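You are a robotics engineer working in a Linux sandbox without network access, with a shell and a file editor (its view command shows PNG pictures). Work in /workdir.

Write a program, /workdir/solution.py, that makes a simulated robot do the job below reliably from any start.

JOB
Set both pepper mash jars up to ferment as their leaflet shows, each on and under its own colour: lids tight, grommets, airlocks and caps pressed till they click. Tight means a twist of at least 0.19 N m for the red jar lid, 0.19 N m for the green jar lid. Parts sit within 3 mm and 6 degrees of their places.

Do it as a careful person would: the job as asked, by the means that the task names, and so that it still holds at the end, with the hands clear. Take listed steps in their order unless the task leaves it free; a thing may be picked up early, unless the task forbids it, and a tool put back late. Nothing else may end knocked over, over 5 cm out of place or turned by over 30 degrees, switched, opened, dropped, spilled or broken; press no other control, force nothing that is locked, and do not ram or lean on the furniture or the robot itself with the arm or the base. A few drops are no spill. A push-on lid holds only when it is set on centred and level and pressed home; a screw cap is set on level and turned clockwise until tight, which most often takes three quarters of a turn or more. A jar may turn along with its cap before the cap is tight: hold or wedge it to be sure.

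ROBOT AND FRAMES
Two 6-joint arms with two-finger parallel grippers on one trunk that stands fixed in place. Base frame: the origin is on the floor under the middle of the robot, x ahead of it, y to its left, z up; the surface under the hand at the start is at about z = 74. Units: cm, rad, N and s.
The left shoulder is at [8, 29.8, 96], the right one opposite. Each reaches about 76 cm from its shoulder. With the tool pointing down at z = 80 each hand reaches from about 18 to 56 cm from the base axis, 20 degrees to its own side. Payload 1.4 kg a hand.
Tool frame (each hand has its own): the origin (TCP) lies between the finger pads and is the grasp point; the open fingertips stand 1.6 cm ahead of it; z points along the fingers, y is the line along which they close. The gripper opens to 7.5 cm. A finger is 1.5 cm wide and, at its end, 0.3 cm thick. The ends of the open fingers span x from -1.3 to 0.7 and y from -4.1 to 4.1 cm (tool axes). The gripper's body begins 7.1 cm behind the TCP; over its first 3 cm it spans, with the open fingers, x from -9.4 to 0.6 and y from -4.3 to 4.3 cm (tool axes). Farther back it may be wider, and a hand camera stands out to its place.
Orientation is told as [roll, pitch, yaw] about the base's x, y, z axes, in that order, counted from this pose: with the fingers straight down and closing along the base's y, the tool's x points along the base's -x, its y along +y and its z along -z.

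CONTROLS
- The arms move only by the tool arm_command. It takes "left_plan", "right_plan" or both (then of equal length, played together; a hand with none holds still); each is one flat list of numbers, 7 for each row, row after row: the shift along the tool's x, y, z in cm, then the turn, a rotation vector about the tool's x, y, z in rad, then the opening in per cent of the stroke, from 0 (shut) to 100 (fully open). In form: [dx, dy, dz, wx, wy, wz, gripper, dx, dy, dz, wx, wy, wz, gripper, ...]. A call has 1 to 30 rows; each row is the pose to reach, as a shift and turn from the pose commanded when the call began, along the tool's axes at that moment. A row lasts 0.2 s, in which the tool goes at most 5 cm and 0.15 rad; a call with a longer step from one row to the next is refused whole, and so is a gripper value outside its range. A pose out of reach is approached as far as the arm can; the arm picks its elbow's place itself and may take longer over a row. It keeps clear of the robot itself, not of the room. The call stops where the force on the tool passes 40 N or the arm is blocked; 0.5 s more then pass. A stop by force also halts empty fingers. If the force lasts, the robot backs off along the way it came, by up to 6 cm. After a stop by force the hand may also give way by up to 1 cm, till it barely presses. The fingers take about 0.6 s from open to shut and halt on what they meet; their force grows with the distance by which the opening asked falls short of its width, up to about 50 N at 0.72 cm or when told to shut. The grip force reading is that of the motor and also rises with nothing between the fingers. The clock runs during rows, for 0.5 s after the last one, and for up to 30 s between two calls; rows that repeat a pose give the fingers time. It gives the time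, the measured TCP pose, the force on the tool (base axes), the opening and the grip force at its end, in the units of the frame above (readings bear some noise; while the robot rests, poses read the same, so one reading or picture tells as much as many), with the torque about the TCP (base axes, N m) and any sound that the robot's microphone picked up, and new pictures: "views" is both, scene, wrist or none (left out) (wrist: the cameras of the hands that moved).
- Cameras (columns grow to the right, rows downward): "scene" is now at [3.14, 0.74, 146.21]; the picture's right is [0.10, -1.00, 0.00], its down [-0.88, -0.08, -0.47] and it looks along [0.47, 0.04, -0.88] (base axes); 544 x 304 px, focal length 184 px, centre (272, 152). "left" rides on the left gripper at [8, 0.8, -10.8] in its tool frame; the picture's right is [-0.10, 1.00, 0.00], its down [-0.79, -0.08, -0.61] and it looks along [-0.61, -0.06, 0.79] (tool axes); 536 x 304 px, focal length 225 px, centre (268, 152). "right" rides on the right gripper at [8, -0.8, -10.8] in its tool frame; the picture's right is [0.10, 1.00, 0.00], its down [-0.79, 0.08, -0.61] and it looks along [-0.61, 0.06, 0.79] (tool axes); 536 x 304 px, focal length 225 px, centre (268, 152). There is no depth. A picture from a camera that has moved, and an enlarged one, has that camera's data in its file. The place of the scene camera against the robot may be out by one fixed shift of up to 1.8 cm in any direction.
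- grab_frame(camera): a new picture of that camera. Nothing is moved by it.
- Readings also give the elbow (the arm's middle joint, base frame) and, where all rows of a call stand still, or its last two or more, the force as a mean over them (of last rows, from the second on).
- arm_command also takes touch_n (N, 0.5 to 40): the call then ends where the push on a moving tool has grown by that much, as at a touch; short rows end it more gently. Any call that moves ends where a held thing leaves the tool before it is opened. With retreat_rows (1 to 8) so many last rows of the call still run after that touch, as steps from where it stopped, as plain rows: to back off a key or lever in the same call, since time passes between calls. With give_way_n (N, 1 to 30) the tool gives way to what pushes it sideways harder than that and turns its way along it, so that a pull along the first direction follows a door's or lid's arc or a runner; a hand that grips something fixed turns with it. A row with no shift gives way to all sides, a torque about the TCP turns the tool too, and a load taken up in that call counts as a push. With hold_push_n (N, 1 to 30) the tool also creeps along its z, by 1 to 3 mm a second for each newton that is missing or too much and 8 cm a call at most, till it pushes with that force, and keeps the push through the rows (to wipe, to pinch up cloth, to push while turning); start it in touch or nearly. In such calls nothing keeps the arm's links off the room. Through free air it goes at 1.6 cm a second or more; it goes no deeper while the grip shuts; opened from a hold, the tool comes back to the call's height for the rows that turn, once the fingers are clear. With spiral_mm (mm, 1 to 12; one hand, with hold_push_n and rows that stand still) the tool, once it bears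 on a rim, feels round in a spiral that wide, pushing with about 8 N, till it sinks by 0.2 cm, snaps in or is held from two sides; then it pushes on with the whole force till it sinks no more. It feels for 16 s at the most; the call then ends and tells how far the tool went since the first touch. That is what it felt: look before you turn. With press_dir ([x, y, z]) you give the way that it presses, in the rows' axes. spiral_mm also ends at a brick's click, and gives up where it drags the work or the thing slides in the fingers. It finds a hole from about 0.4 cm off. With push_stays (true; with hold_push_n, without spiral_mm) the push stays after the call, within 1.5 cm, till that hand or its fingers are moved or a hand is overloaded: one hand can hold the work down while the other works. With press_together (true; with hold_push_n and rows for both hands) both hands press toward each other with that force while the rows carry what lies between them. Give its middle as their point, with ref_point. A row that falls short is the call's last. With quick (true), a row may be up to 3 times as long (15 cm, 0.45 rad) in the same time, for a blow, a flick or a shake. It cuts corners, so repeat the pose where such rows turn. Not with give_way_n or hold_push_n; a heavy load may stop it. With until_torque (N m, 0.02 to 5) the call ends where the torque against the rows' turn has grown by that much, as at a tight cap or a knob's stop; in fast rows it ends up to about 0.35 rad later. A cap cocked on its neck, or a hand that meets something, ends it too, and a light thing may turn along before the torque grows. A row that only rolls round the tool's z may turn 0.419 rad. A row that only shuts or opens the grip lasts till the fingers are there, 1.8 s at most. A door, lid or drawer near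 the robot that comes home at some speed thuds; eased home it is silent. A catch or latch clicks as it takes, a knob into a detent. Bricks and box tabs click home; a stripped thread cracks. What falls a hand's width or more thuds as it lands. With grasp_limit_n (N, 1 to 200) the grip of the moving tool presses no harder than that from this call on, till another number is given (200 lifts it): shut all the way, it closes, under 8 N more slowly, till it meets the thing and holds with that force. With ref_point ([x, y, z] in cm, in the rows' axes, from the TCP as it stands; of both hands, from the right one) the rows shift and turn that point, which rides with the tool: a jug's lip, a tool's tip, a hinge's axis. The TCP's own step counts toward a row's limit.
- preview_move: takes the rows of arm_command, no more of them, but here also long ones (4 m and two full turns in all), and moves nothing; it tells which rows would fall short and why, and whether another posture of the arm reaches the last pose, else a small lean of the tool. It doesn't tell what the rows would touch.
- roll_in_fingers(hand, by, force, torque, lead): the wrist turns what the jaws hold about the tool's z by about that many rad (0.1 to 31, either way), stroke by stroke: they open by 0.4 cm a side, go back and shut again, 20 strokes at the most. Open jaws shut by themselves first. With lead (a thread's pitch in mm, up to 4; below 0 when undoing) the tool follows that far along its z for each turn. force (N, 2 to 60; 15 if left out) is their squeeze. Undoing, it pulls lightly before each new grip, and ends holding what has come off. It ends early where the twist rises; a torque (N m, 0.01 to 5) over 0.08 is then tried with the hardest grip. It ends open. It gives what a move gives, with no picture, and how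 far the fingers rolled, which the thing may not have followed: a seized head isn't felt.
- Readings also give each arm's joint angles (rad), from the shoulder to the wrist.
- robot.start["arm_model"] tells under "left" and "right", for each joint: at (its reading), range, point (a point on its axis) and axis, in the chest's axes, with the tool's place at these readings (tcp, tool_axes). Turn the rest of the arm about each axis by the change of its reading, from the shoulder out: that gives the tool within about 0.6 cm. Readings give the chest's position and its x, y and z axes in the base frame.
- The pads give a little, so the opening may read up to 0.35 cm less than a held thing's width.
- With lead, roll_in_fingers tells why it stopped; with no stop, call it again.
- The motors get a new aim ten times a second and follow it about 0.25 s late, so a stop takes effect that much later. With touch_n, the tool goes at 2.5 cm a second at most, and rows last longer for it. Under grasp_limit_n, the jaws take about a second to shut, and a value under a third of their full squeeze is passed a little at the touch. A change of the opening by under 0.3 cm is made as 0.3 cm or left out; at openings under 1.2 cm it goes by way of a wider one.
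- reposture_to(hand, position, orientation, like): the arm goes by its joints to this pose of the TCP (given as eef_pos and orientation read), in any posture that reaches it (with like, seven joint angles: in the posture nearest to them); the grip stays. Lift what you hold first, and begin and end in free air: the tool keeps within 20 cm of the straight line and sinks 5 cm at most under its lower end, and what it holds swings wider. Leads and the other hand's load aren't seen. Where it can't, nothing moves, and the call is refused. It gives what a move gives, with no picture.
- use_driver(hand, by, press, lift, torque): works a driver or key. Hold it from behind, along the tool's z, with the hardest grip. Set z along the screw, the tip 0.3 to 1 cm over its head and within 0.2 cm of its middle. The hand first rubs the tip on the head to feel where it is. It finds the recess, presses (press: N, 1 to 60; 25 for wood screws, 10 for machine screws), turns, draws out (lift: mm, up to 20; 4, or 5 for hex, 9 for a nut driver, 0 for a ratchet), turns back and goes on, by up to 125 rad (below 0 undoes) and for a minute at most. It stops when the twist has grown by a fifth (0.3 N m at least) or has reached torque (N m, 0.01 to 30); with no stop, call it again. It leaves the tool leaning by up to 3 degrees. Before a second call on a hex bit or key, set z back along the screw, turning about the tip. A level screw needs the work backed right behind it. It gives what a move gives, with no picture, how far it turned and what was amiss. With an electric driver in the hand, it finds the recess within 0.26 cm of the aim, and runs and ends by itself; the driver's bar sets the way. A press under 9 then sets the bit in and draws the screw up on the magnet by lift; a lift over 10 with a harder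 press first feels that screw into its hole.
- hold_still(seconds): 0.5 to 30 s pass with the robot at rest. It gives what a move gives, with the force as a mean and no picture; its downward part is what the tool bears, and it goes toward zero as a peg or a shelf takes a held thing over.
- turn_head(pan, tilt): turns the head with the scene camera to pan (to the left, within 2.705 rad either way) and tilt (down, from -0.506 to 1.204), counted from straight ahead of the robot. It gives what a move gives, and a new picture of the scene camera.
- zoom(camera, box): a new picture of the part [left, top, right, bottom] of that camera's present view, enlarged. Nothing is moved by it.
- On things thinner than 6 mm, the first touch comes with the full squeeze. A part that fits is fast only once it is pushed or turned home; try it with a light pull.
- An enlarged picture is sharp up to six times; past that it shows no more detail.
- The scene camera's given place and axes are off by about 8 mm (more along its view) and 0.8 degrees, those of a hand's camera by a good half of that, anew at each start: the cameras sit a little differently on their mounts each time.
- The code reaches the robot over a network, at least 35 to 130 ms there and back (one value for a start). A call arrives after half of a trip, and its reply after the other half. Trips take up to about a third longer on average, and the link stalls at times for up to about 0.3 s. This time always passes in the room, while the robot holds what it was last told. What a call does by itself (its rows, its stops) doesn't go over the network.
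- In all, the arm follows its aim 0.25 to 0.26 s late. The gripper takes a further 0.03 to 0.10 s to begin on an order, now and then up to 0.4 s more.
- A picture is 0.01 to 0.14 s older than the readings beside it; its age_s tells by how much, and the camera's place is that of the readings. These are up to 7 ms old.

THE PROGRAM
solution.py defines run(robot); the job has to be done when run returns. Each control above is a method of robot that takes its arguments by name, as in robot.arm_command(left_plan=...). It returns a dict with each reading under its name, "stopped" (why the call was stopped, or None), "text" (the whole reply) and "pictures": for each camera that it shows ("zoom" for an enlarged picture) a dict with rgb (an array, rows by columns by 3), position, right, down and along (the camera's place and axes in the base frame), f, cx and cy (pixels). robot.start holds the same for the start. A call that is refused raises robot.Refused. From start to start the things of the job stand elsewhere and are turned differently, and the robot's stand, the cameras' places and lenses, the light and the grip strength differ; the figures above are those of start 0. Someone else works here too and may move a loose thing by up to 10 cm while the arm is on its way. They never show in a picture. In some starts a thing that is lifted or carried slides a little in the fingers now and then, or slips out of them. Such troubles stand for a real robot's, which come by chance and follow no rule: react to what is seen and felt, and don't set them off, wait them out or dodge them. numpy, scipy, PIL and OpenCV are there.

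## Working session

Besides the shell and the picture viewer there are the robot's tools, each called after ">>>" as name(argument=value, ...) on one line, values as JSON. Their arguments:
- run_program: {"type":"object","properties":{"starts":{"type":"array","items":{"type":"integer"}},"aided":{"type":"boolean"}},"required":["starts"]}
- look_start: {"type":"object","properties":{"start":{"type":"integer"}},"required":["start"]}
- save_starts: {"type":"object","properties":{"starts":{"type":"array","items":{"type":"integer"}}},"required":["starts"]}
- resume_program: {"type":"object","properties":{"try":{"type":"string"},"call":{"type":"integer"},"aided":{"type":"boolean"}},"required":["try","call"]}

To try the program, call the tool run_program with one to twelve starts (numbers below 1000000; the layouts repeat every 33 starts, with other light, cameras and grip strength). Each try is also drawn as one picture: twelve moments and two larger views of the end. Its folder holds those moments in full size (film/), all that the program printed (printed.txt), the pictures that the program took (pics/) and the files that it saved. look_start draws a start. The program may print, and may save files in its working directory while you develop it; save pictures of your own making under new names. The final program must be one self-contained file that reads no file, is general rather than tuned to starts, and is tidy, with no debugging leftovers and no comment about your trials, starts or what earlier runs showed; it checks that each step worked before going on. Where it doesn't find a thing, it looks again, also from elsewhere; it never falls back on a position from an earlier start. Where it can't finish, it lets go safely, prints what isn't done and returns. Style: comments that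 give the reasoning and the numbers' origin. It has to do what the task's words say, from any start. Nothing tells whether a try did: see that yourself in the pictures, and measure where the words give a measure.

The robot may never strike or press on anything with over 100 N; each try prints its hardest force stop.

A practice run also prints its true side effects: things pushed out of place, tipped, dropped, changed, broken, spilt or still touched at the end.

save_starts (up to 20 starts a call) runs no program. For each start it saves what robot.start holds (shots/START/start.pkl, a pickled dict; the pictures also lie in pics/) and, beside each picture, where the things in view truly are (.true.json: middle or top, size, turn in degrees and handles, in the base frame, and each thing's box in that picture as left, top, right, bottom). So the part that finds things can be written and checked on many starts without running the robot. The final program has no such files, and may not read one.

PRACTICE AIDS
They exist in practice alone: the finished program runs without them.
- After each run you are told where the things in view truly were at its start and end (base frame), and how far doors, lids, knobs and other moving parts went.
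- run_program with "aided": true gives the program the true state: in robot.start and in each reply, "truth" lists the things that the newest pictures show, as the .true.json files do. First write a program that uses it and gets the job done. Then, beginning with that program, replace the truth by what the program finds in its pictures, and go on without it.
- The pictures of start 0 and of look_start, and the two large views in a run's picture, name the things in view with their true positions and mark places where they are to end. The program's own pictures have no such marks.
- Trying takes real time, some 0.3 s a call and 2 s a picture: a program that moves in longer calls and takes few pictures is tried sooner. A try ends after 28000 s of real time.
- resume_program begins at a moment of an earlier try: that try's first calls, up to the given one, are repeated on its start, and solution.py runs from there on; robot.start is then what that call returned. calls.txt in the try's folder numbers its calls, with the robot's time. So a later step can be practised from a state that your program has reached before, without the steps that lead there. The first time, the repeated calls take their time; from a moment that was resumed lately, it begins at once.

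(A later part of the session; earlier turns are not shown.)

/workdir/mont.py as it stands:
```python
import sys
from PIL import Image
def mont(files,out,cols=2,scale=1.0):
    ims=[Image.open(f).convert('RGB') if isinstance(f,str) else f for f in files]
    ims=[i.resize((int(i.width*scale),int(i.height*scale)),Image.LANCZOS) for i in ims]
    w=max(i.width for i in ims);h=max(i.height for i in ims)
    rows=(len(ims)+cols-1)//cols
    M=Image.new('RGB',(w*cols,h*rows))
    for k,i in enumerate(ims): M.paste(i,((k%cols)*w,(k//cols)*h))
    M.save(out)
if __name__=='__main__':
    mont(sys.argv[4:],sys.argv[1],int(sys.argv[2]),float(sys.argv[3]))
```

```bash
cd /workdir; cat src/i_grips.py src/j_job.py src/k_fit.py
```

```text
# ---------------------------------------------------------------------------
# Choosing a hand and a grip that suit both the part's place and its goal
# ---------------------------------------------------------------------------

PINCH = np.array([0.15, 0.0, 1.15])  # the point of the tool that goes on a part's axis
SPINS = np.radians(np.arange(0, 360, 6))


class Grip:
    """A way to hold a part across its axis, at several leans of the fingers against that axis.

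    Where the part stands, the fingertips are at the given height over its bottom. Where it
    lies, they pinch that height of its axis and reach past it by depth.
    """

    def __init__(self, width, squeeze, height, leans=np.arange(0, 81, 5), depth=None, rolls=(0,)):
        self.width, self.squeeze, self.opening = width, squeeze, min(width + 1.7, FULL_GAP)
        self.leans, self.rolls, self.lying = np.radians(leans), np.radians(rolls), depth is not None
        self.holds = tool_pose(np.zeros(3), 0.0, self.leans)  # the tool's poses in the part's frame
        self.holds[:, :3, 3] = height * UP - self.holds[:, :3, :3] @ PINCH
        tips = carry(self.holds, finger_points(0).reshape(-1, 3))
        if self.lying:
            side = np.sign(self.leans)
            self.holds[:, 0, 3] += side * (depth - (side[:, None] * tips[..., 0]).max(1))
        else:
            self.holds[:, 2, 3] += height - tips[..., 2].min(1)

    def tools(self, pose, upright=False):
        """The tool's poses on a part at that pose, by lean and by turn about the part's axis."""
        if upright or not self.lying:
            return spun(pose, SPINS) @ self.holds[:, None]
        level = np.arctan2(-pose[2, 1], -pose[2, 0])  # its x then points down, and the fingers close level
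        return spun(pose, level + np.pi * (self.leans < 0)[:, None] + self.rolls) @ self.holds[:, None]


# The fingertips stay clear of the table, of the lid under a grommet and of the shoulders of a
# jar. Rubber and thin parts get a light squeeze; the full one flattens a grommet to half its width.
STANDING = {"jar": Grip(4.84, 50, 7.65), "weight": Grip(1.44, 30, 1.05), "lid": Grip(5.56, 50, 0.35),
            "grommet": Grip(2.38, 3, 0.72), "airlock": Grip(3.25, 45, 4.7), "bell": Grip(2.22, 15, 1.9),
            "cap": Grip(3.94, 20, 0.35)}
# An airlock that lies across the arm's reach or by a wall is drawn nearer by its stem, which
# is so far off the table that the fingers can close aslant.
ACROSS = np.r_[np.arange(45, 156, 5), -np.arange(45, 156, 5)]
LYING = {"airlock": [Grip(3.25, 45, 4.6, ACROSS, 1.24, (0, -10, 10)),
                     Grip(0.9, 30, 0.85, -np.arange(80, 141, 10), 0.65, (0, -12, 12, -24, 24, -36, 36, -46, 46))]}


def grips_for(part):
    """The first one also serves to fit the part."""
    return [STANDING[part.kind]] if part.pose[2, 2] > 0.7 else LYING[part.kind]


def spun(pose, spins):
    return pose @ frame(turn(2, spins))


def ease(bench, hand, tools, opening, spare, limit=600):
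    """How well the arm takes each of the tool poses: 1 is with ease, under 0 not at all."""
    flat = tools.reshape(-1, 4, 4)
    q, margin = hand.reach(flat)
    # Past the limits, the wrist should not be bent far aside and the fingers should close level.
    score = np.minimum((margin - 0.04) / 0.25, 1) - 0.15 * (q[:, 4] - np.pi / 2) ** 2 - 0.02 * q[:, 5] ** 2
    score *= 1 - np.abs(flat[:, 2, 1])
    chosen = np.flatnonzero(score > 0)
    for some in np.array_split(chosen, len(chosen) // limit + 1) if len(chosen) else ():
        room = bench.clearance(hand, q[some], opening, spare)
        score[some] = np.where(room > 0.15, score[some] * (np.minimum(room / 1.5, 1) * 0.9 + 0.1 * room / FAR), room - 0.15)
    return score.reshape(tools.shape[:-2])


def seat_ease(bench, hand, grip, seat):
    """The ease of each lean and spin at the seat and just above it."""
    spare = bench.stack(seat.host)
    score = np.minimum(*(ease(bench, hand, grip.tools(seat.at(seat.home + up), True), grip.opening, spare) for up in (0.0, 3.0)))
    if seat.kind == "lid":  # it is turned on at once, clockwise
        score = np.min([np.roll(score, steps, 1) for steps in range(7)], 0)
    if grip.lying:  # flatter than this, the lid hides the grommet from the camera
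        score[(grip.leans < 0) | (grip.leans > np.radians(76))] = -1
    # A moderate lean shows the camera most and loads the wrist least.
    best = np.radians(50 if grip.lying else 25)
    return score * (1 - 0.35 * np.minimum((grip.leans - best) ** 2, 2))[:, None]


def free_spots(bench, part):
    """Poses in which the part could be put down on the table."""
    low, high = bench.extent
    points = level_grid(low + 7, high - 6, 5.0).reshape(-1, 3) + UP
    for other in bench.known:
        if other is not part:
            points = points[other.shape.distance(carry(inverse(other.pose), points)) > part.shape.size + 1.0]
    poses = resting_poses(part.kind)[::3 if part.kind == "airlock" else 99]
    return (frame(p=points * [1, 1, 0])[:, None] @ poses).reshape(-1, 4, 4)


def both(a, b):
    """The ease of two poses that are both needed."""
    return np.where(np.minimum(a, b) > 0, 0.8 * np.minimum(a, b) + 0.2 * np.maximum(a, b), 0)


def plan_move(bench, part, seat, shun=0.0):
    """Gives a hand, a grip, the tool's pose in the part's frame, and where to put the part down
    first, if at all. With shun, chance has that much of a say, so that a new try differs."""
    def for_hands(tools, grip):
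        return np.array([ease(bench, hand, tools, grip.opening, spare) for hand in bench.hands])

    spare = [bench.top] + bench.stack(part)
    grips = grips_for(part)
    picks = [for_hands(grip.tools(part.pose), grip) for grip in grips]
    seats = np.array([seat_ease(bench, hand, grips[0], seat) for hand in bench.hands])
    if part.kind == "jar":  # square, so it fits its pocket in four ways only
        onward = np.max([np.roll(seats, quarter * len(SPINS) // 4, 2) for quarter in range(4)], 0)
    else:
        onward = seats.max(2, keepdims=True)
    score, grip, spot = both(picks[0], onward), grips[0], None
    if score.max() < 0.4:
        spots = free_spots(bench, part)
        stops = [np.moveaxis(for_hands(np.array([way.tools(pose)[:, ::9 if way.lying else 3] for pose in spots]), way).max(3), 1, 0)
                 for way in grips]
        # Where no one stop will do, any stop that gives the next plan much choice is a gain.
        then = both(stops[0], seats.max(2)).max((1, 2))
        gain = then + 0.02 * (stops[0] > 0.3).mean((1, 2))
        best = score.max()
        for way, pick, stop in zip(grips, picks, stops):
            worth = both(both(pick.max(2), stop).max((1, 2)), gain) * np.where(then > 0, 0.6, 0.01)
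            if worth.max() > best:
                best, at = worth.max(), np.argmax(worth)
                score, grip, spot = both(pick, stop[at][..., None]), way, spots[at]
    if score.max() <= 0:
        raise Trouble(f"the {part.name} is out of reach")
    score = score * (1 + shun * bench.random.random(score.shape))
    side, lean, spin = np.unravel_index(np.argmax(score), score.shape)
    plan_move.last = (score.max(), np.degrees(grip.leans[lean]), picks[0].max(), seats.max())
    return bench.hands[side], grip, inverse(part.pose) @ grip.tools(part.pose)[lean, spin], spot


# ---------------------------------------------------------------------------
# Picking a part up and putting it down
# ---------------------------------------------------------------------------

SEEN = 0.25  # the least share of met edges for a thing that is where it is thought to be
JAR_WEIGHT = 2.9  # N, from how far the joints give under it; the other parts are too light to tell


def lookout(bench, hand, grip):
    """A pose back from the grip that shows the part, with the fingers higher than any loose jar."""
    poses = np.array([shift(z=up) @ grip @ shift(z=-back) for back in (7, 10, 13, 16) for up in (0, 2, 4, 6)])
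    q, margin = hand.reach(poses)
    room = bench.clearance(hand, q, hand.opening)
    score = np.minimum(margin / 0.15, 1) + np.minimum(room / 2.5, 1) + np.minimum(poses[:, 2, 3] - 86, 0) / 6
    score -= np.linalg.norm(poses[:, :3, 3] - grip[:3, 3], axis=1) / 50 + 9 * ((margin < 0.03) | (room < 0.3))
    return poses[np.argmax(score)]


def close_on(bench, hand, part):
    width, _, squeeze = GRIPS[part.kind]
    hand.grip(0, squeeze)
    if not 0.6 < hand.gap / width < 1.15:
        hand.grip(opening_for(part))
        raise Trouble(f"the fingers missed the {part.name}")
    centred = inverse(hand.pose) @ part.pose
    centred[1, 3] -= carry(centred, part.pivot)[1]
    part.put(hand, hand.pose @ centred, np.r_[0.15, 0.05, 0.15, np.radians([1.5, 2.5, 1.5])])
    hand.held = part


def pick_up(bench, hand, part, hold):
    if part.doubt(hand) > 1.2:
        bench.take_bearings(hand)
    hand.opening = opening_for(part)
    bench.travel(hand, lookout(bench, hand, part.pose @ hold))
    bench.belief.loosen(part, spread(0.15, 0, 0, 2))
    if bench.look(hand, part, wide=True).get(part, 0) < SEEN:
        raise Trouble(f"the {part.name} is not where it was")
    bench.travel(hand, shift(z=0.7) @ part.pose @ hold, [bench.top])
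    if bench.look(hand, part).get(part, 0) < SEEN:
        raise Trouble(f"the {part.name} is not where it was")
    hand.take_aim(part.pose @ hold, PINCH, 0.7, within=0.08)
    height = carry(part.pose @ hold, PINCH)[2]
    for _ in range(3):
        if abs(carry(hand.pose, PINCH)[2] - height) > 0.12:
            hand.sink(PINCH, height)
    close_on(bench, hand, part)
    hand.load = JAR_WEIGHT * (part.kind == "jar")
    hand.glide(shift(z=2.5) @ hand.pose, speed=5)
    bench.look(hand, part)


def let_go(bench, hand, parent, sigma, by=1.3):
    part = hand.held
    pose = part.pose
    hand.grip(GRIPS[part.kind][0] + by)
    hand.held, hand.load = None, 0.0
    part.put(parent, pose, sigma)


def withdraw(bench, hand):
    hand.glide(shift(z=2.0) @ hand.pose @ shift(z=-1.5), speed=6)


def put_down(bench, hand, part, spot):
    tools = stances(part, spot, np.array([-part.local[0, 2]]))[0] @ inverse(part.local)
    tool = tools[np.argmax(ease(bench, hand, part, tools, [bench.top]))]
    bench.travel(hand, shift(z=2.0) @ tool)
    hand.load = 0.0
    hand.glide(shift(z=-0.1) @ tool, speed=3)
    let_go(bench, hand, bench.table, np.zeros(6))
    part.put(bench.table, tool @ inverse(hand.pose) @ part.pose, spread(0.3, 0.02, 0.2, 6))
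    withdraw(bench, hand)


def fetch(bench, seat):
    """Gives a hand that holds the part for the seat in such a way that it reaches the seat."""
    for _ in range(4):
        parts = [part for part in bench.known if part.kind == seat.kind and part.colour in (seat.colour, None)
                 and bench.loose(part)]
        if not parts:
            raise Trouble(f"no {seat.kind} is to be seen")
        part = min(parts, key=lambda part: np.linalg.norm(part.middle - seat.at(0)[:3, 3]))
        hand, hold, spot = plan_move(bench, part, seat.host, seat.at(seat.home))
        for other in bench.hands:
            if other is not hand:
                bench.travel(other, parked(other))
        pick_up(bench, hand, part, hold)
        if spot is None:
            return hand
        put_down(bench, hand, part, spot)
    raise Trouble(f"no grip on the {part.name} reaches its place")


# ---------------------------------------------------------------------------
# Fitting a part
# ---------------------------------------------------------------------------

# The leaflet's steps: the part, what it goes on, and the height of its bottom over that
# thing's bottom where it first can touch and where it is home.
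STEPS = [("jar", "stand", 3.15, 1.2), ("weight", "jar", 9.15, 5.75), ("lid", "jar", 9.15, 8.3),
         ("grommet", "lid", 1.73, 1.21), ("airlock", "grommet", 1.5, -0.17), ("bell", "airlock", 6.7, 2.8),
         ("cap", "airlock", 6.7, 5.4)]
TIP = np.array([0.2, 0.0, 1.55])  # between the ends of the fingers
# Where a part is tried in turn, in cm from where the pictures put its seat.
PECKS = [(r * np.cos(a), r * np.sin(a)) for r, a in zip([0, 0] + [0.1] * 4 + [0.17] * 6, np.arange(12) * 2.4)]


class Seat:
    """The place of one part."""

    def __init__(self, kind, colour, host, mouth, home):
        self.kind, self.colour, self.host, self.mouth, self.home = kind, colour, host, mouth, home
        self.centre = shift(POCKET_X * (1 if colour == "green" else -1), POCKET_Y) if kind == "jar" else np.eye(4)
        self.part = None

    def at(self, height):
        return self.host.pose @ self.centre @ shift(z=height)

    def miss(self, part):
        """The part's distance from the seat's axis, its height in the host, and its tilt in degrees."""
        pose = inverse(self.at(0)) @ part.pose
        return np.hypot(*pose[:2, 3]), pose[2, 3], np.degrees(np.arccos(min(pose[2, 2], 1.0)))


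class Fitting:
    """One hand at work on the part that it has brought to a seat."""

    def __init__(self, bench, hand, seat):
        self.bench, self.hand, self.seat, self.part = bench, hand, seat, hand.held
        self.hold = inverse(self.part.local)
        self.stack = bench.stack(seat.host)
        spins = np.arange(4) * np.pi / 2 if seat.kind == "jar" else SPINS
        score = np.minimum(*[ease(bench, hand, self.part, spun(seat.at(height), spins) @ self.hold, self.stack)
                             for height in (seat.home, seat.mouth + 1.5)])
        if seat.kind == "lid":  # as long a stroke as the arm makes with ease
            strokes = np.minimum.accumulate([np.roll(score, steps) for steps in range(19)])
            steps = max(np.count_nonzero(strokes.max(1) > 0.45) - 1, 4)
            score, self.stroke = strokes[steps], steps * SPINS[1]
        if score.max() <= 0:
            raise Trouble(f"the hand can't bring the {self.part.name} to its place")
        self.spin = spins[np.argmax(score)]

    def tool(self, height, turned=0.0):
        """The tool's pose with the part at that height, and turned clockwise by so much."""
        if self.hand.held:
            self.hold = inverse(self.part.local)
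        return spun(self.seat.at(height), self.spin - turned) @ self.hold

    @property
    def bottom(self):
        return inverse(self.hold)[:3, 3]

    @property
    def height(self):
        return self.seat.miss(self.part)[1]

    def look(self, wide=False):
        met = self.bench.look(self.hand, self.part, self.seat.host, wide=wide)
        return met

    def shaken(self):
        """After a touch, the part may have slid in the fingers and the stand on the table."""
        belief = self.bench.belief
        belief.loosen(self.part, spread(0.05, 0.05, 1, 1))
        for thing in set(self.stack):
            if thing.kind in ("stand", "jar"):
                belief.loosen(thing, spread(0.04, 0, 0.3 * (thing.kind == "jar"), 0.4))

    def approach(self):
        self.bench.travel(self.hand, self.tool(self.seat.mouth + 1.6))
        self.bench.belief.loosen(self.part, np.r_[0.15, 0.02, 0.15, np.radians([1, 3, 1])])
        self.look(wide=True)

    def enter(self, depth, pecks=PECKS):
        """Lowers the part into the mouth. If it stays on the rim, it is lifted and tried a little aside."""
        hand, mouth = self.hand, self.seat.mouth
        for aside in pecks:
            hand.glide(self.tool(mouth + 0.5), speed=3)
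            self.look()
            hand.take_aim(shift(*aside) @ self.tool(mouth), self.bottom, 0.5)
            hand.sink(self.bottom, self.seat.at(mouth - depth - 0.5)[2, 3])
            if self.height < mouth - depth:
                return True
            self.shaken()
        return False

    def press(self, point, forces):
        """Pushes down at a point of the tool, harder step by step, till something clicks."""
        hand, before = self.hand, 0.0
        hand.sounds = ""
        pose = hand.pose
        for force in forces:
            pose = shift(z=carry(hand.pose, point)[2] - carry(pose, point)[2] - 0.15) @ pose
            hand.follow(np.tile(hand.reach(pose)[0], (3, 1)), push=np.linspace(before, force, 4)[1:], at=point)
            before = force
            if "click" in hand.sounds:
                break
        hand.follow(np.tile(hand.angles, (3, 1)), push=np.linspace(before, 0, 4)[1:], at=point)
        self.shaken()
        return "click" in hand.sounds

    def press_with_tips(self, gap):
        hand, part = self.hand, self.part
        top = carry(part.pose, (0, 0, part.shape.high[2]))
        pose = frame(hand.pose[:3, :3], top - hand.pose[:3, :3] @ TIP)
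        hand.glide(shift(z=0.9) @ pose, speed=4)
        self.look()
        hand.grip(gap, 200)
        pose[:3, 3] += carry(part.pose, (0, 0, part.shape.high[2])) - top
        hand.take_aim(shift(z=0.15) @ pose, TIP, 0.7, within=0.08)
        hand.sink(TIP, top[2] - 0.3)
        return self.press(TIP, FORCES)

    def twist(self):
        hand = self.hand
        return (hand.moment + np.cross(hand.pose[:3, 3] - self.part.middle, hand.force) / 100)[2]

    def screw(self):
        hand, turned, total = self.hand, 0.0, 0.0
        while total < 4 * np.pi:
            if turned > self.stroke - 0.1:
                hand.follow(np.tile(hand.angles, (2, 1)), push=[4, 0], at=self.bottom)
                self.shaken()
                self.look()
                let_go(self.bench, hand, self.seat.host, spread(0.05, 0.05, 0.5, 1), by=2)
                hand.follow(hand.reach(self.tool(self.height, np.linspace(turned, 0, int(turned / 0.13) + 2)[1:]))[0])
                close_on(self.bench, hand, self.part)
                self.part.pose = self.part.pose @ frame(turn(2, turned))
                turned = 0.0
            step = min(0.21, self.stroke - turned)
            hand.follow(hand.reach(self.tool(self.height, turned + step * np.array([0.5, 1.0])))[0], push=8, at=self.bottom)
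            turned, total = turned + step, total + step
            if self.twist() > 0.45:
                break
        hand.follow(np.tile(hand.angles, (2, 1)), push=[4, 0], at=self.bottom)

    def release(self, by=1.3):
        let_go(self.bench, self.hand, self.seat.host, spread(0.1, 0.2, 2, 1), by)

    def leave(self):
        withdraw(self.bench, self.hand)
        self.look()


FORCES = (4, 8, 12, 16, 20, 24)


def fit_part(bench, seat):
    hand = fetch(bench, seat)
    work = Fitting(bench, hand, seat)
    work.approach()
    part, kind = work.part, seat.kind
    if kind == "jar":
        work.enter(0.5)
        hand.load = 0.0
        hand.glide(work.tool(seat.home - 0.1), speed=1.5)
        work.shaken()
        work.look()
        work.release()
    elif kind in ("weight", "bell"):
        work.enter(0.5)
        hand.glide(work.tool({"weight": 7.7, "bell": 5.05}[kind]), speed=1.5)
        work.look()
        work.release(0.6)
        part.put(seat.host, seat.at(seat.home), spread(0.2, 0.4, 2, 1))
    elif kind == "lid":
        work.enter(0.5)
        hand.glide(work.tool(seat.home - 0.1), speed=1.5)
        work.screw()
        work.look()
        work.release(2)
    else:
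        work.enter(0.25, PECKS[:3])
        work.look()
        if kind == "airlock":
            work.press(work.bottom, FORCES)
            work.look()
            work.release()
        else:
            work.press(work.bottom, FORCES[:1])
            work.look()
            work.release()
            work.press_with_tips(1.3)
    work.leave()
    seat.part = part
```

```bash
cd /workdir; cat tmp/devtools.py mock.py tmp/e5.py tmp/pl.py; cat ex.sh mk.sh
```

```text
import pickle,time,os
from PIL import Image,ImageDraw
np.set_printoptions(precision=2,suppress=True,linewidth=200)
KIND={'jar stand':'stand','airlock rack':'rack','jar lid':'lid','grommet':'grommet','airlock cap':'cap','airlock bell':'bell','glass weight':'weight','mash jar':'jar','airlock':'airlock','airlock leaflet':'leaflet'}
def true_list(ts):
    out=[]
    for t in ts:
        n=t['name'];col=None
        for c in ('red','green','white'):
            if n.startswith(c+' '): n=n[len(c)+1:];col=c if c!='white' else None
        k=KIND[n];R=turn(2,np.radians(t['yaw']))
        if k=='leaflet':
            R=turn(2,np.radians(wrap(t['yaw']+90,180)));P=frame(R@turn(1,np.radians(30)),np.r_[t['centre'][:2],74]-R[:,0]*9.65)
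        elif t['tilt']>45:
            R=R@turn(1,-np.pi/2);P=frame(R,np.array(t['centre'])-R@SHAPES[k].middle)
        else: P=frame(R,[t['centre'][0],t['centre'][1],t['foot_top_z'][0]])
        out.append((k,col,P))
    return out
def draw(view,things,scale=2,gam=0.6,others=None):
    im=Image.fromarray((255*(view.rgb/255.)**gam).astype(np.uint8)).resize((int(view.width*scale),int(view.height*scale)),Image.BICUBIC);d=ImageDraw.Draw(im)
    for t in things:
        l,_=visible_edges(view,t,things if others is None else others,6/view.scale(t))
        for u in (view.project(carry(t.pose,l))+0.5)*scale: d.ellipse([u[0]-1,u[1]-1,u[0]+.5,u[1]+.5],fill='yellow')
    for c in cv2.findContours(view.covered,cv2.RETR_LIST,cv2.CHAIN_APPROX_SIMPLE)[0]:
        if len(c)>2: d.polygon([tuple(u) for u in (c[:,0]+.5)*scale],outline='cyan')
    return im
def TP(p,yaw=0,tilt=0): return tool_pose(p,np.radians(yaw),np.radians(tilt))
class Fake:
    def __init__(s,start): s.start=start
def fake_bench(start,T,extent=None):
    b=Bench.__new__(Bench);b.robot=Fake(start);b.belief=Belief();b.hands=[Hand(b.robot,b.belief,n) for n in SIDE];b.table=Node(b.belief,None,np.eye(4),np.zeros(6));b.random=np.random.default_rng(0)
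    b.parts=b.known=[Thing(b.table,k,c,P,spread(.1,.02,.1,1)) for k,c,P in T];b.extent=extent;b.furnish()
    for h in b.hands: h.read_angles=solve(parked(h),h.side)[0];h.aim=h.read=parked(h);h.nudge(np.zeros(12))
    return b
LOGF=[None]
def log(*a):
    if LOGF[0] is None: LOGF[0]=open('log.txt','w')
    print(*[round(float(x),2) if isinstance(x,(float,np.floating)) else x for x in a],file=LOGF[0],flush=True)
class Spy:
    """Wraps the robot: keeps the newest truth, logs unusual lines."""
    def __init__(s,robot):
        s.r=robot;s.start=robot.start;s.last=robot.start;s.clock=0;s.calls=0;s.now=[];SPY[0]=s
        import sys,types
        m=sys.modules['dev']=types.ModuleType('dev');m.__dict__.update(globals())
        for v in globals().values():
            if isinstance(v,type) and v.__module__==Spy.__init__.__globals__['__name__']: v.__module__='dev'
    def __reduce_ex__(s,p): return (Fake,(None,))
    def __getattr__(s,n):
        f=getattr(s.r,n)
        def g(**k):
            r=f(**k);s.calls+=1
            if 'clock' in r: s.last=r;s.clock=r['clock']
            if isinstance(r.get('truth'),list): s.now=r['truth']
            if r.get('heard'): log('   [%.0f] heard'%s.clock,r['heard'])
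            if r.get('stopped'): log('   [%.0f] STOP'%s.clock,r['stopped'])
            return r
        return g
SPY=[None]
def truth_of(thing,now=None):
    c=[]
    for t in now or getattr(SPY[0],'now',[]):
        n=t['name'];col=None
        for x in ('red','green','white'):
            if n.startswith(x+' '): n=n[len(x)+1:];col=x if x!='white' else None
        if KIND[n]==thing.kind and col==thing.colour: c.append(t)
    return min(c,key=lambda t:np.linalg.norm(t['centre']-thing.middle)) if c else None
_fit=fit;NV=[0]
def fit(views,things,scenery):
    if not SPY[0]: return _fit(views,things,scenery)
    import gzip
    NV[0]+=1;os.makedirs('ov',exist_ok=True);sm=[v.__dict__.pop('smooth') for v in views]
    with gzip.open('ov/%03d.pkl'%NV[0],'wb',1) as f: pickle.dump((views,things,scenery,getattr(SPY[0],'now',[])),f)
    for v,x in zip(views,sm): v.smooth=x
    m=_fit(views,things,scenery)
    draw(views[0],things,1 if views[0].width>600 else 1.5,others=scenery).save('ov/%03d.jpg'%NV[0],quality=85)
    return m
def load_fit(run,n):
    import gzip
    views,things,scenery,now=pickle.load(gzip.open(f'runs/{run}/ov/{n:03d}.pkl'))
    for v in views: v.smooth=cv2.GaussianBlur(v.rgb.astype(np.float32),(0,0),.8)
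    return views,things,scenery,now
_send=Hand.send
def send(s,aims,**o):
    a0,r0=solve(s.aim,s.side)[0],s.read_angles
    try: return _send(s,aims,**o)
    finally:
        if SPY[0]:
            r=SPY[0].last
            with open('moves.pkl','ab') as f: pickle.dump(dict(t=SPY[0].clock,n=NV[0],side=s.side,a0=a0,r0=r0,aims=np.array(aims),read=s.read_angles,F=r[s.name+'_contact_force'],M=r[s.name+'_moment'],held=s.held and s.held.kind,gap=s.gap,who=[f.name for f in __import__('traceback').extract_stack()[-4:-1]]),f)
Hand.send=send
def load_moves(run):
    f=open(f'runs/{run}/moves.pkl','rb');o=[]
    while f.peek(1): o.append(pickle.load(f))
    return o
"""Smoke test without the simulator: ./py mock.py START [file]. Ideal arm, logged scene tiles, wrist fits faked."""
import sys,os,runpy,pickle,numpy as np,shutil,time
from scipy.spatial.transform import Rotation
s=int(sys.argv[1]);src=os.path.abspath(sys.argv[2] if sys.argv[2:] else 'solution.py')
name,mos,T=[x for x in pickle.load(open('tmp/scenes.pkl','rb')) if x[0].endswith('start%d'%s)][0]
start=pickle.load(open(f'shots/{s}/start.pkl','rb'))
shutil.rmtree('/tmp/mock',ignore_errors=True);os.makedirs('/tmp/mock');os.chdir('/tmp/mock')
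G={'__name__':'sol'};exec(compile(open(src).read(),'solution.py','exec'),G);globals().update({k:v for k,v in G.items() if k[0]!='_' and k not in('s','T','start','name','mos','src')})
import cv2
class Mock:
    class Refused(Exception): pass
    def __init__(m):
        m.start=start;m.t=0;m.cmd={};m.q={};m.gap={};m.mount={};m.pics=0
        for h in SIDE:
            M=frame(Rotation.from_euler('xyz',start[h+'_orientation']).as_matrix()@TOOL_DOWN,start[h+'_eef_pos']);m.cmd[h]=M;m.q[h]=solve(M,SIDE[h])[0];m.gap[h]=7.5;m.mount[h]=inverse(M)@camera_pose(start['pictures'][h])
    def reply(m,**k):
        r=dict(clock=m.t,stopped=None,text='',pictures={},**k)
        for h in SIDE:
            M=forward(m.q[h],SIDE[h]);r.update({h+'_eef_pos':M[:3,3],h+'_orientation':Rotation.from_matrix(M[:3,:3]@TOOL_DOWN).as_euler('xyz'),h+'_finger_gap':m.gap[h],h+'_joint angles':np.insert(m.q[h],2,0).round(3).tolist(),h+'_contact_force':[0,0,0],h+'_mean force':[0,0,0],h+'_moment':[0,0,.1 if m.t%60<50 else .6],h+'_grasp_force':0})
        return r
    def arm_command(m,**k):
        n=0
        for h in SIDE:
            if h+'_plan' not in k: continue
            rows=np.reshape(k[h+'_plan'],(-1,7));n=len(rows);assert n<=30;prev=m.cmd[h];base=prev
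            for r in rows:
                M=base@frame(rotmat(r[3:6]),r[:3]);d=inverse(prev)@M;assert np.linalg.norm(d[:3,3])<=5 and np.linalg.norm(rotvec(d[:3,:3]))<=.15 and 0<=r[6]<=100,(d,r)
                q,mg=solve(M,SIDE[h]);assert mg>0,'unreachable';hd=[x for x in BENCH[0].hands if x.name==h][0];q=q-EFF[0]/STIFFNESS;db=hd.dead_band(q,EFF[0]);m.q[h]=np.clip(m.q[h],q-db,q+db);prev=M
            m.cmd[h]=prev;g=rows[-1,6]*.075
            if g==0 and m.gap[h]>0:
                b=BENCH[0];hand=[x for x in b.hands if x.name==h][0];p=min([p for p in b.known if p.kind in GRIPS],key=lambda p:abs(p.shape.distance(carry(inverse(p.pose),hand.pose[:3,3]))))
                g=min(m.gap[h],GRIPS[p.kind][0]-.1) if p.shape.distance(carry(inverse(p.pose),carry(hand.pose,PINCH)))<0.3 else 0
            m.gap[h]=g
        m.t+=.2*n+.6
        return m.reply(heard='click')
    def hold_still(m,seconds): m.t+=seconds;return m.reply()
    def pic(m,cam,box=None):
        m.pics+=1;m.t+=.1
        if cam=='scene':
            f=mos['f']/4;W,H=544,304;p=dict(mos)
        else:
            C=forward(m.q[cam],SIDE[cam])@m.mount[cam];f=start['pictures'][cam]['f'];W,H=536,304;p=dict(position=C[:3,3],right=C[:3,0],down=C[:3,1],along=C[:3,2])
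        l,t,r,b=box or (0,0,W,H);assert 0<=l<r<=W and 0<=t<b<=H,box;k=W/(r-l);p.update(f=f*k,cx=(W/2-l)*k,cy=(H/2-t)*k);p['rgb']=np.full((H,W,3),90,np.uint8)
        if cam=='scene':
            z=p['f']/mos['f'];p['rgb']=cv2.warpAffine(cv2.GaussianBlur(mos['rgb'],(0,0),max(.3/z-.3,.01)),np.array([[z,0,p['cx']-z*mos['cx']+z/2-.5],[0,z,p['cy']-z*mos['cy']+z/2-.5]]),(W,H),borderValue=(90,85,80))
        return p
    def zoom(m,camera,box): return dict(pictures={'zoom':m.pic(camera,box)})
    def grab_frame(m,camera): return dict(pictures={camera:m.pic(camera)})
    def turn_head(m,pan,tilt): r=m.reply();r['pictures']={'scene':m.pic('scene')};return r
EFF=[0];_fo=Hand.follow
def fo(h,path,push=0.,twist=0.,at=(0,0,0)):
    EFF[0]=h.burden(path[-1]);return _fo(h,path,0.,0.,at)
Hand.follow=fo
BENCH=[];init=Bench.__init__
def binit(b,*a): BENCH.append(b);init(b,*a)
Bench.__init__=binit
key='_fit' if '_fit' in G else 'fit';real=G[key]
def fake(views,things,scenery,*a,**k):
    if views[0].width>600 and BENCH[0].robot.start is start and M.t<25: return real(views,things,scenery,*a,**k)
    views[0].camera.belief.covariance*=.3;return {t:.8 for t in things}
G[key]=fake;M=Mock();t0=time.time()
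try: G['run'](M)
finally: print('sim %.0f s, %d pictures, real %.0f s'%(M.t,M.pics,time.time()-t0))
def wrapm(cls,name,after):
    f=getattr(cls,name)
    def g(s,*a,**k):
        c=SPY[0].calls;r=f(s,*a,**k);after(s,r,SPY[0].calls-c,*a);return r
    setattr(cls,name,g)
def rep(tag,w,m=None):
    part,seat,hand=w.part,w.seat,w.hand
    d=(inverse(seat.at(0))@part.pose);e=part.middle-seat.at(0)[:3,3];tp,th=truth_of(part),truth_of(seat.host);s=''
    if tp and th and m is not None:
        o=carry(frame(turn(2,np.radians(th['yaw']))),seat.centre[:3,3]);s='| true %s z %.2f tilt %s/%s'%((np.array(tp['centre'])-th['centre']-o)[:2],tp['foot_top_z'][0]-th['foot_top_z'][0],tp['tilt'],th['tilt'])
        if part.kind=='lid': s+=' yaw %d %d'%(tp['yaw'],th['yaw'])
    log('  %s t%.0f est %s z %.2f tilt %.1f %s'%(tag,SPY[0].clock,e[:2],d[2,3],seat.miss(part)[2],s),'' if m is None else '#%d met %.2f %.2f'%(NV[0],m.get(part,-1),m.get(seat.host,-1)))
W=[None]
wrapm(Fitting,'__init__',lambda s,r,c,*a:(W.__setitem__(0,s),log(s.part.name,s.hand.name,np.array(plan_move.last),'gap',s.hand.gap,getattr(s,'stroke',''))))
wrapm(Fitting,'look',lambda s,r,c,*a:rep('look',s,r))
wrapm(Hand,'sink',lambda s,r,c,*a:W[0] and s.held is W[0].part and rep('sunk(%d) lag2 %d'%(AIM[0],1000*(solve(s.aim,s.side)[0]-s.read_angles-s.lead-s.burden(s.angles)/STIFFNESS)[1]),W[0]))
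AIM=[0];wrapm(Hand,'take_aim',lambda s,r,c,*a:AIM.__setitem__(0,c))
wrapm(Fitting,'twist',lambda s,r,c,*a:log('    twist %.2f z %.2f'%(r,s.height),s.hand.moment))
_fo=Hand.follow
def fo(s,path,push=0.,twist=0.,at=(0,0,0)):
    r=_fo(s,path,push,twist,at)
    if np.ndim(push) and push[-1]>0: log('    push',push[-1],'F',s.force,'z %.2f'%(carry(s.pose,at)[2]-W[0].seat.at(0)[2,3]),((s.angles-path[-1])*1e3).round(),'off %.1f'%np.linalg.norm((s.aim-s.read)[:3,3]))
    return r
Hand.follow=fo
def run(robot):
    robot=Spy(robot);b=Bench(robot);log('known',len(b.known),b.extent)
    got={('stand',c):b.parts[1] for c in ('red','green')}
    col='red' if robot.start['right_eef_pos'][0]*100%2<1 else 'green'
    for kind,hk,mouth,home in STEPS:
        seat=Seat(kind,col,got[hk,col],mouth,home)
        for k in range(3):
            try: fit_part(b,seat);break
            except Trouble as e:
                log('TROUBLE',e,[f.name for f in __import__('traceback').extract_tb(e.__traceback__)][2:])
                if any(h.held for h in b.hands): return
                b.survey()
        else: return
        got[kind,col]=seat.part
"""Offline planning over the shown layouts, from the truth: pl.py [kind] [starts]"""
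from dev import *
from lay import things
import sys
start=pickle.load(open('shots/0/start.pkl','rb'));maps=pickle.load(open('tmp/maps.pkl','rb'))
only=[a for a in sys.argv[1:] if not a.isdigit()];S=[int(a) for a in sys.argv[1:] if a.isdigit()] or range(20)
def layout(s):
    if s in maps: return maps[s]
    T=true_list(things(s));r=[P[:2,3] for k,c,P in T if k=='rack']
    r=np.array([64,33.5]) if not r else r[0]+(0,57*(r[0][1]<0))
    return T,(r+(-28.5,-64.3),r+(35,9.3))
if __name__=='__main__':
  for s in S:
    T,ext=layout(s);b=fake_bench(start,T,ext);o=[];t0=time.time();got={}
    for kind,hk,mouth,home in STEPS:
        for col in ('red','green'):
            ps=[p for p in b.known if p.kind==kind and p.colour in (col,None) and b.loose(p)]
            host=[p for p in b.known if p.kind=='stand'][0] if hk=='stand' else got[hk,col]
            seat=Seat(kind,col,host,mouth,home)
            if not ps: p=Thing(b.table,kind,col,np.eye(4),np.zeros(6));b.known.append(p)
            else:
                p=min(ps,key=lambda p:np.linalg.norm(p.middle-seat.at(0)[:3,3]));tag=''
                for _ in range(3 if kind in only or not only else 0):
                    try: h,grip,g,spot=plan_move(b,p,seat)
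                    except Trouble: tag+='XXX(%.0f,%.0f)'%tuple(p.middle[:2]);break
                    tag+='%s%s%d/%d'%(h.name[0].upper(),'s'*(grip.width<1),plan_move.last[1],100*plan_move.last[0])
                    if grip.lying: tag+='r%d'%np.degrees(np.arcsin(abs((p.pose@g)[2,1])))
                    if spot is None: break
                    p.pose=spot;tag+='>'
                if tag: o.append(kind[:2]+' '+tag)
            p.put(host,seat.at(home),np.zeros(6));got[kind,col]=p
    print(s,'%.0fs'%(time.time()-t0),', '.join(o),flush=True)
cat dev.py $1 | grep -v "^from mont" > solution.py
cat src/*.py tmp/devtools.py > dev.py
```

```bash
cd /workdir; grep -h "grommet .*gap" runs/01[5-8]*/log.txt | head -20; grep -h "airlock .*gap\|weight .*gap\|lid .*gap\|jar .*gap" runs/01[5-8]*/log.txt | awk '{print $2, $(NF-1), $NF}' | sort | uniq | head -40; ls runs | tail -12; cat ov.py
```

```text
red grommet left [ 0.98 30.    1.    1.  ] gap 1.85 
green grommet right [ 0.98 25.    1.    1.  ] gap 1.97 
red grommet left [ 1. 25.  1.  1.] gap 2.02 
green grommet right [ 0.98 35.    1.    1.  ] gap 2.02 
airlock gap 3.25
airlock gap 3.31
jar gap 4.75
jar gap 4.78
jar gap 4.79
left gap 1.33
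left gap 1.34
lid 5.43 1.88
lid 5.45 1.05
lid 5.48 1.36
lid 5.49 1.36
right gap 1.34
017_start5
017_start8
018_start13
018_start4
018_start5
018_start8
019_start13
019_start4
019_start5
020_start13
020_start4
020_start5
import sys
from PIL import Image,ImageDraw
from mont import mont
ims=[];run=None
for a in sys.argv[1:]:
    if 'start' in a: run=a;continue
    im=Image.open(f'runs/{run}/ov/{int(a):03d}.jpg');im=im.resize((760,int(760*im.height/im.width)));ImageDraw.Draw(im).text((3,3),run+' #'+a,fill='magenta');ims.append(im)
mont(ims,'tmp/a.png',2)
```

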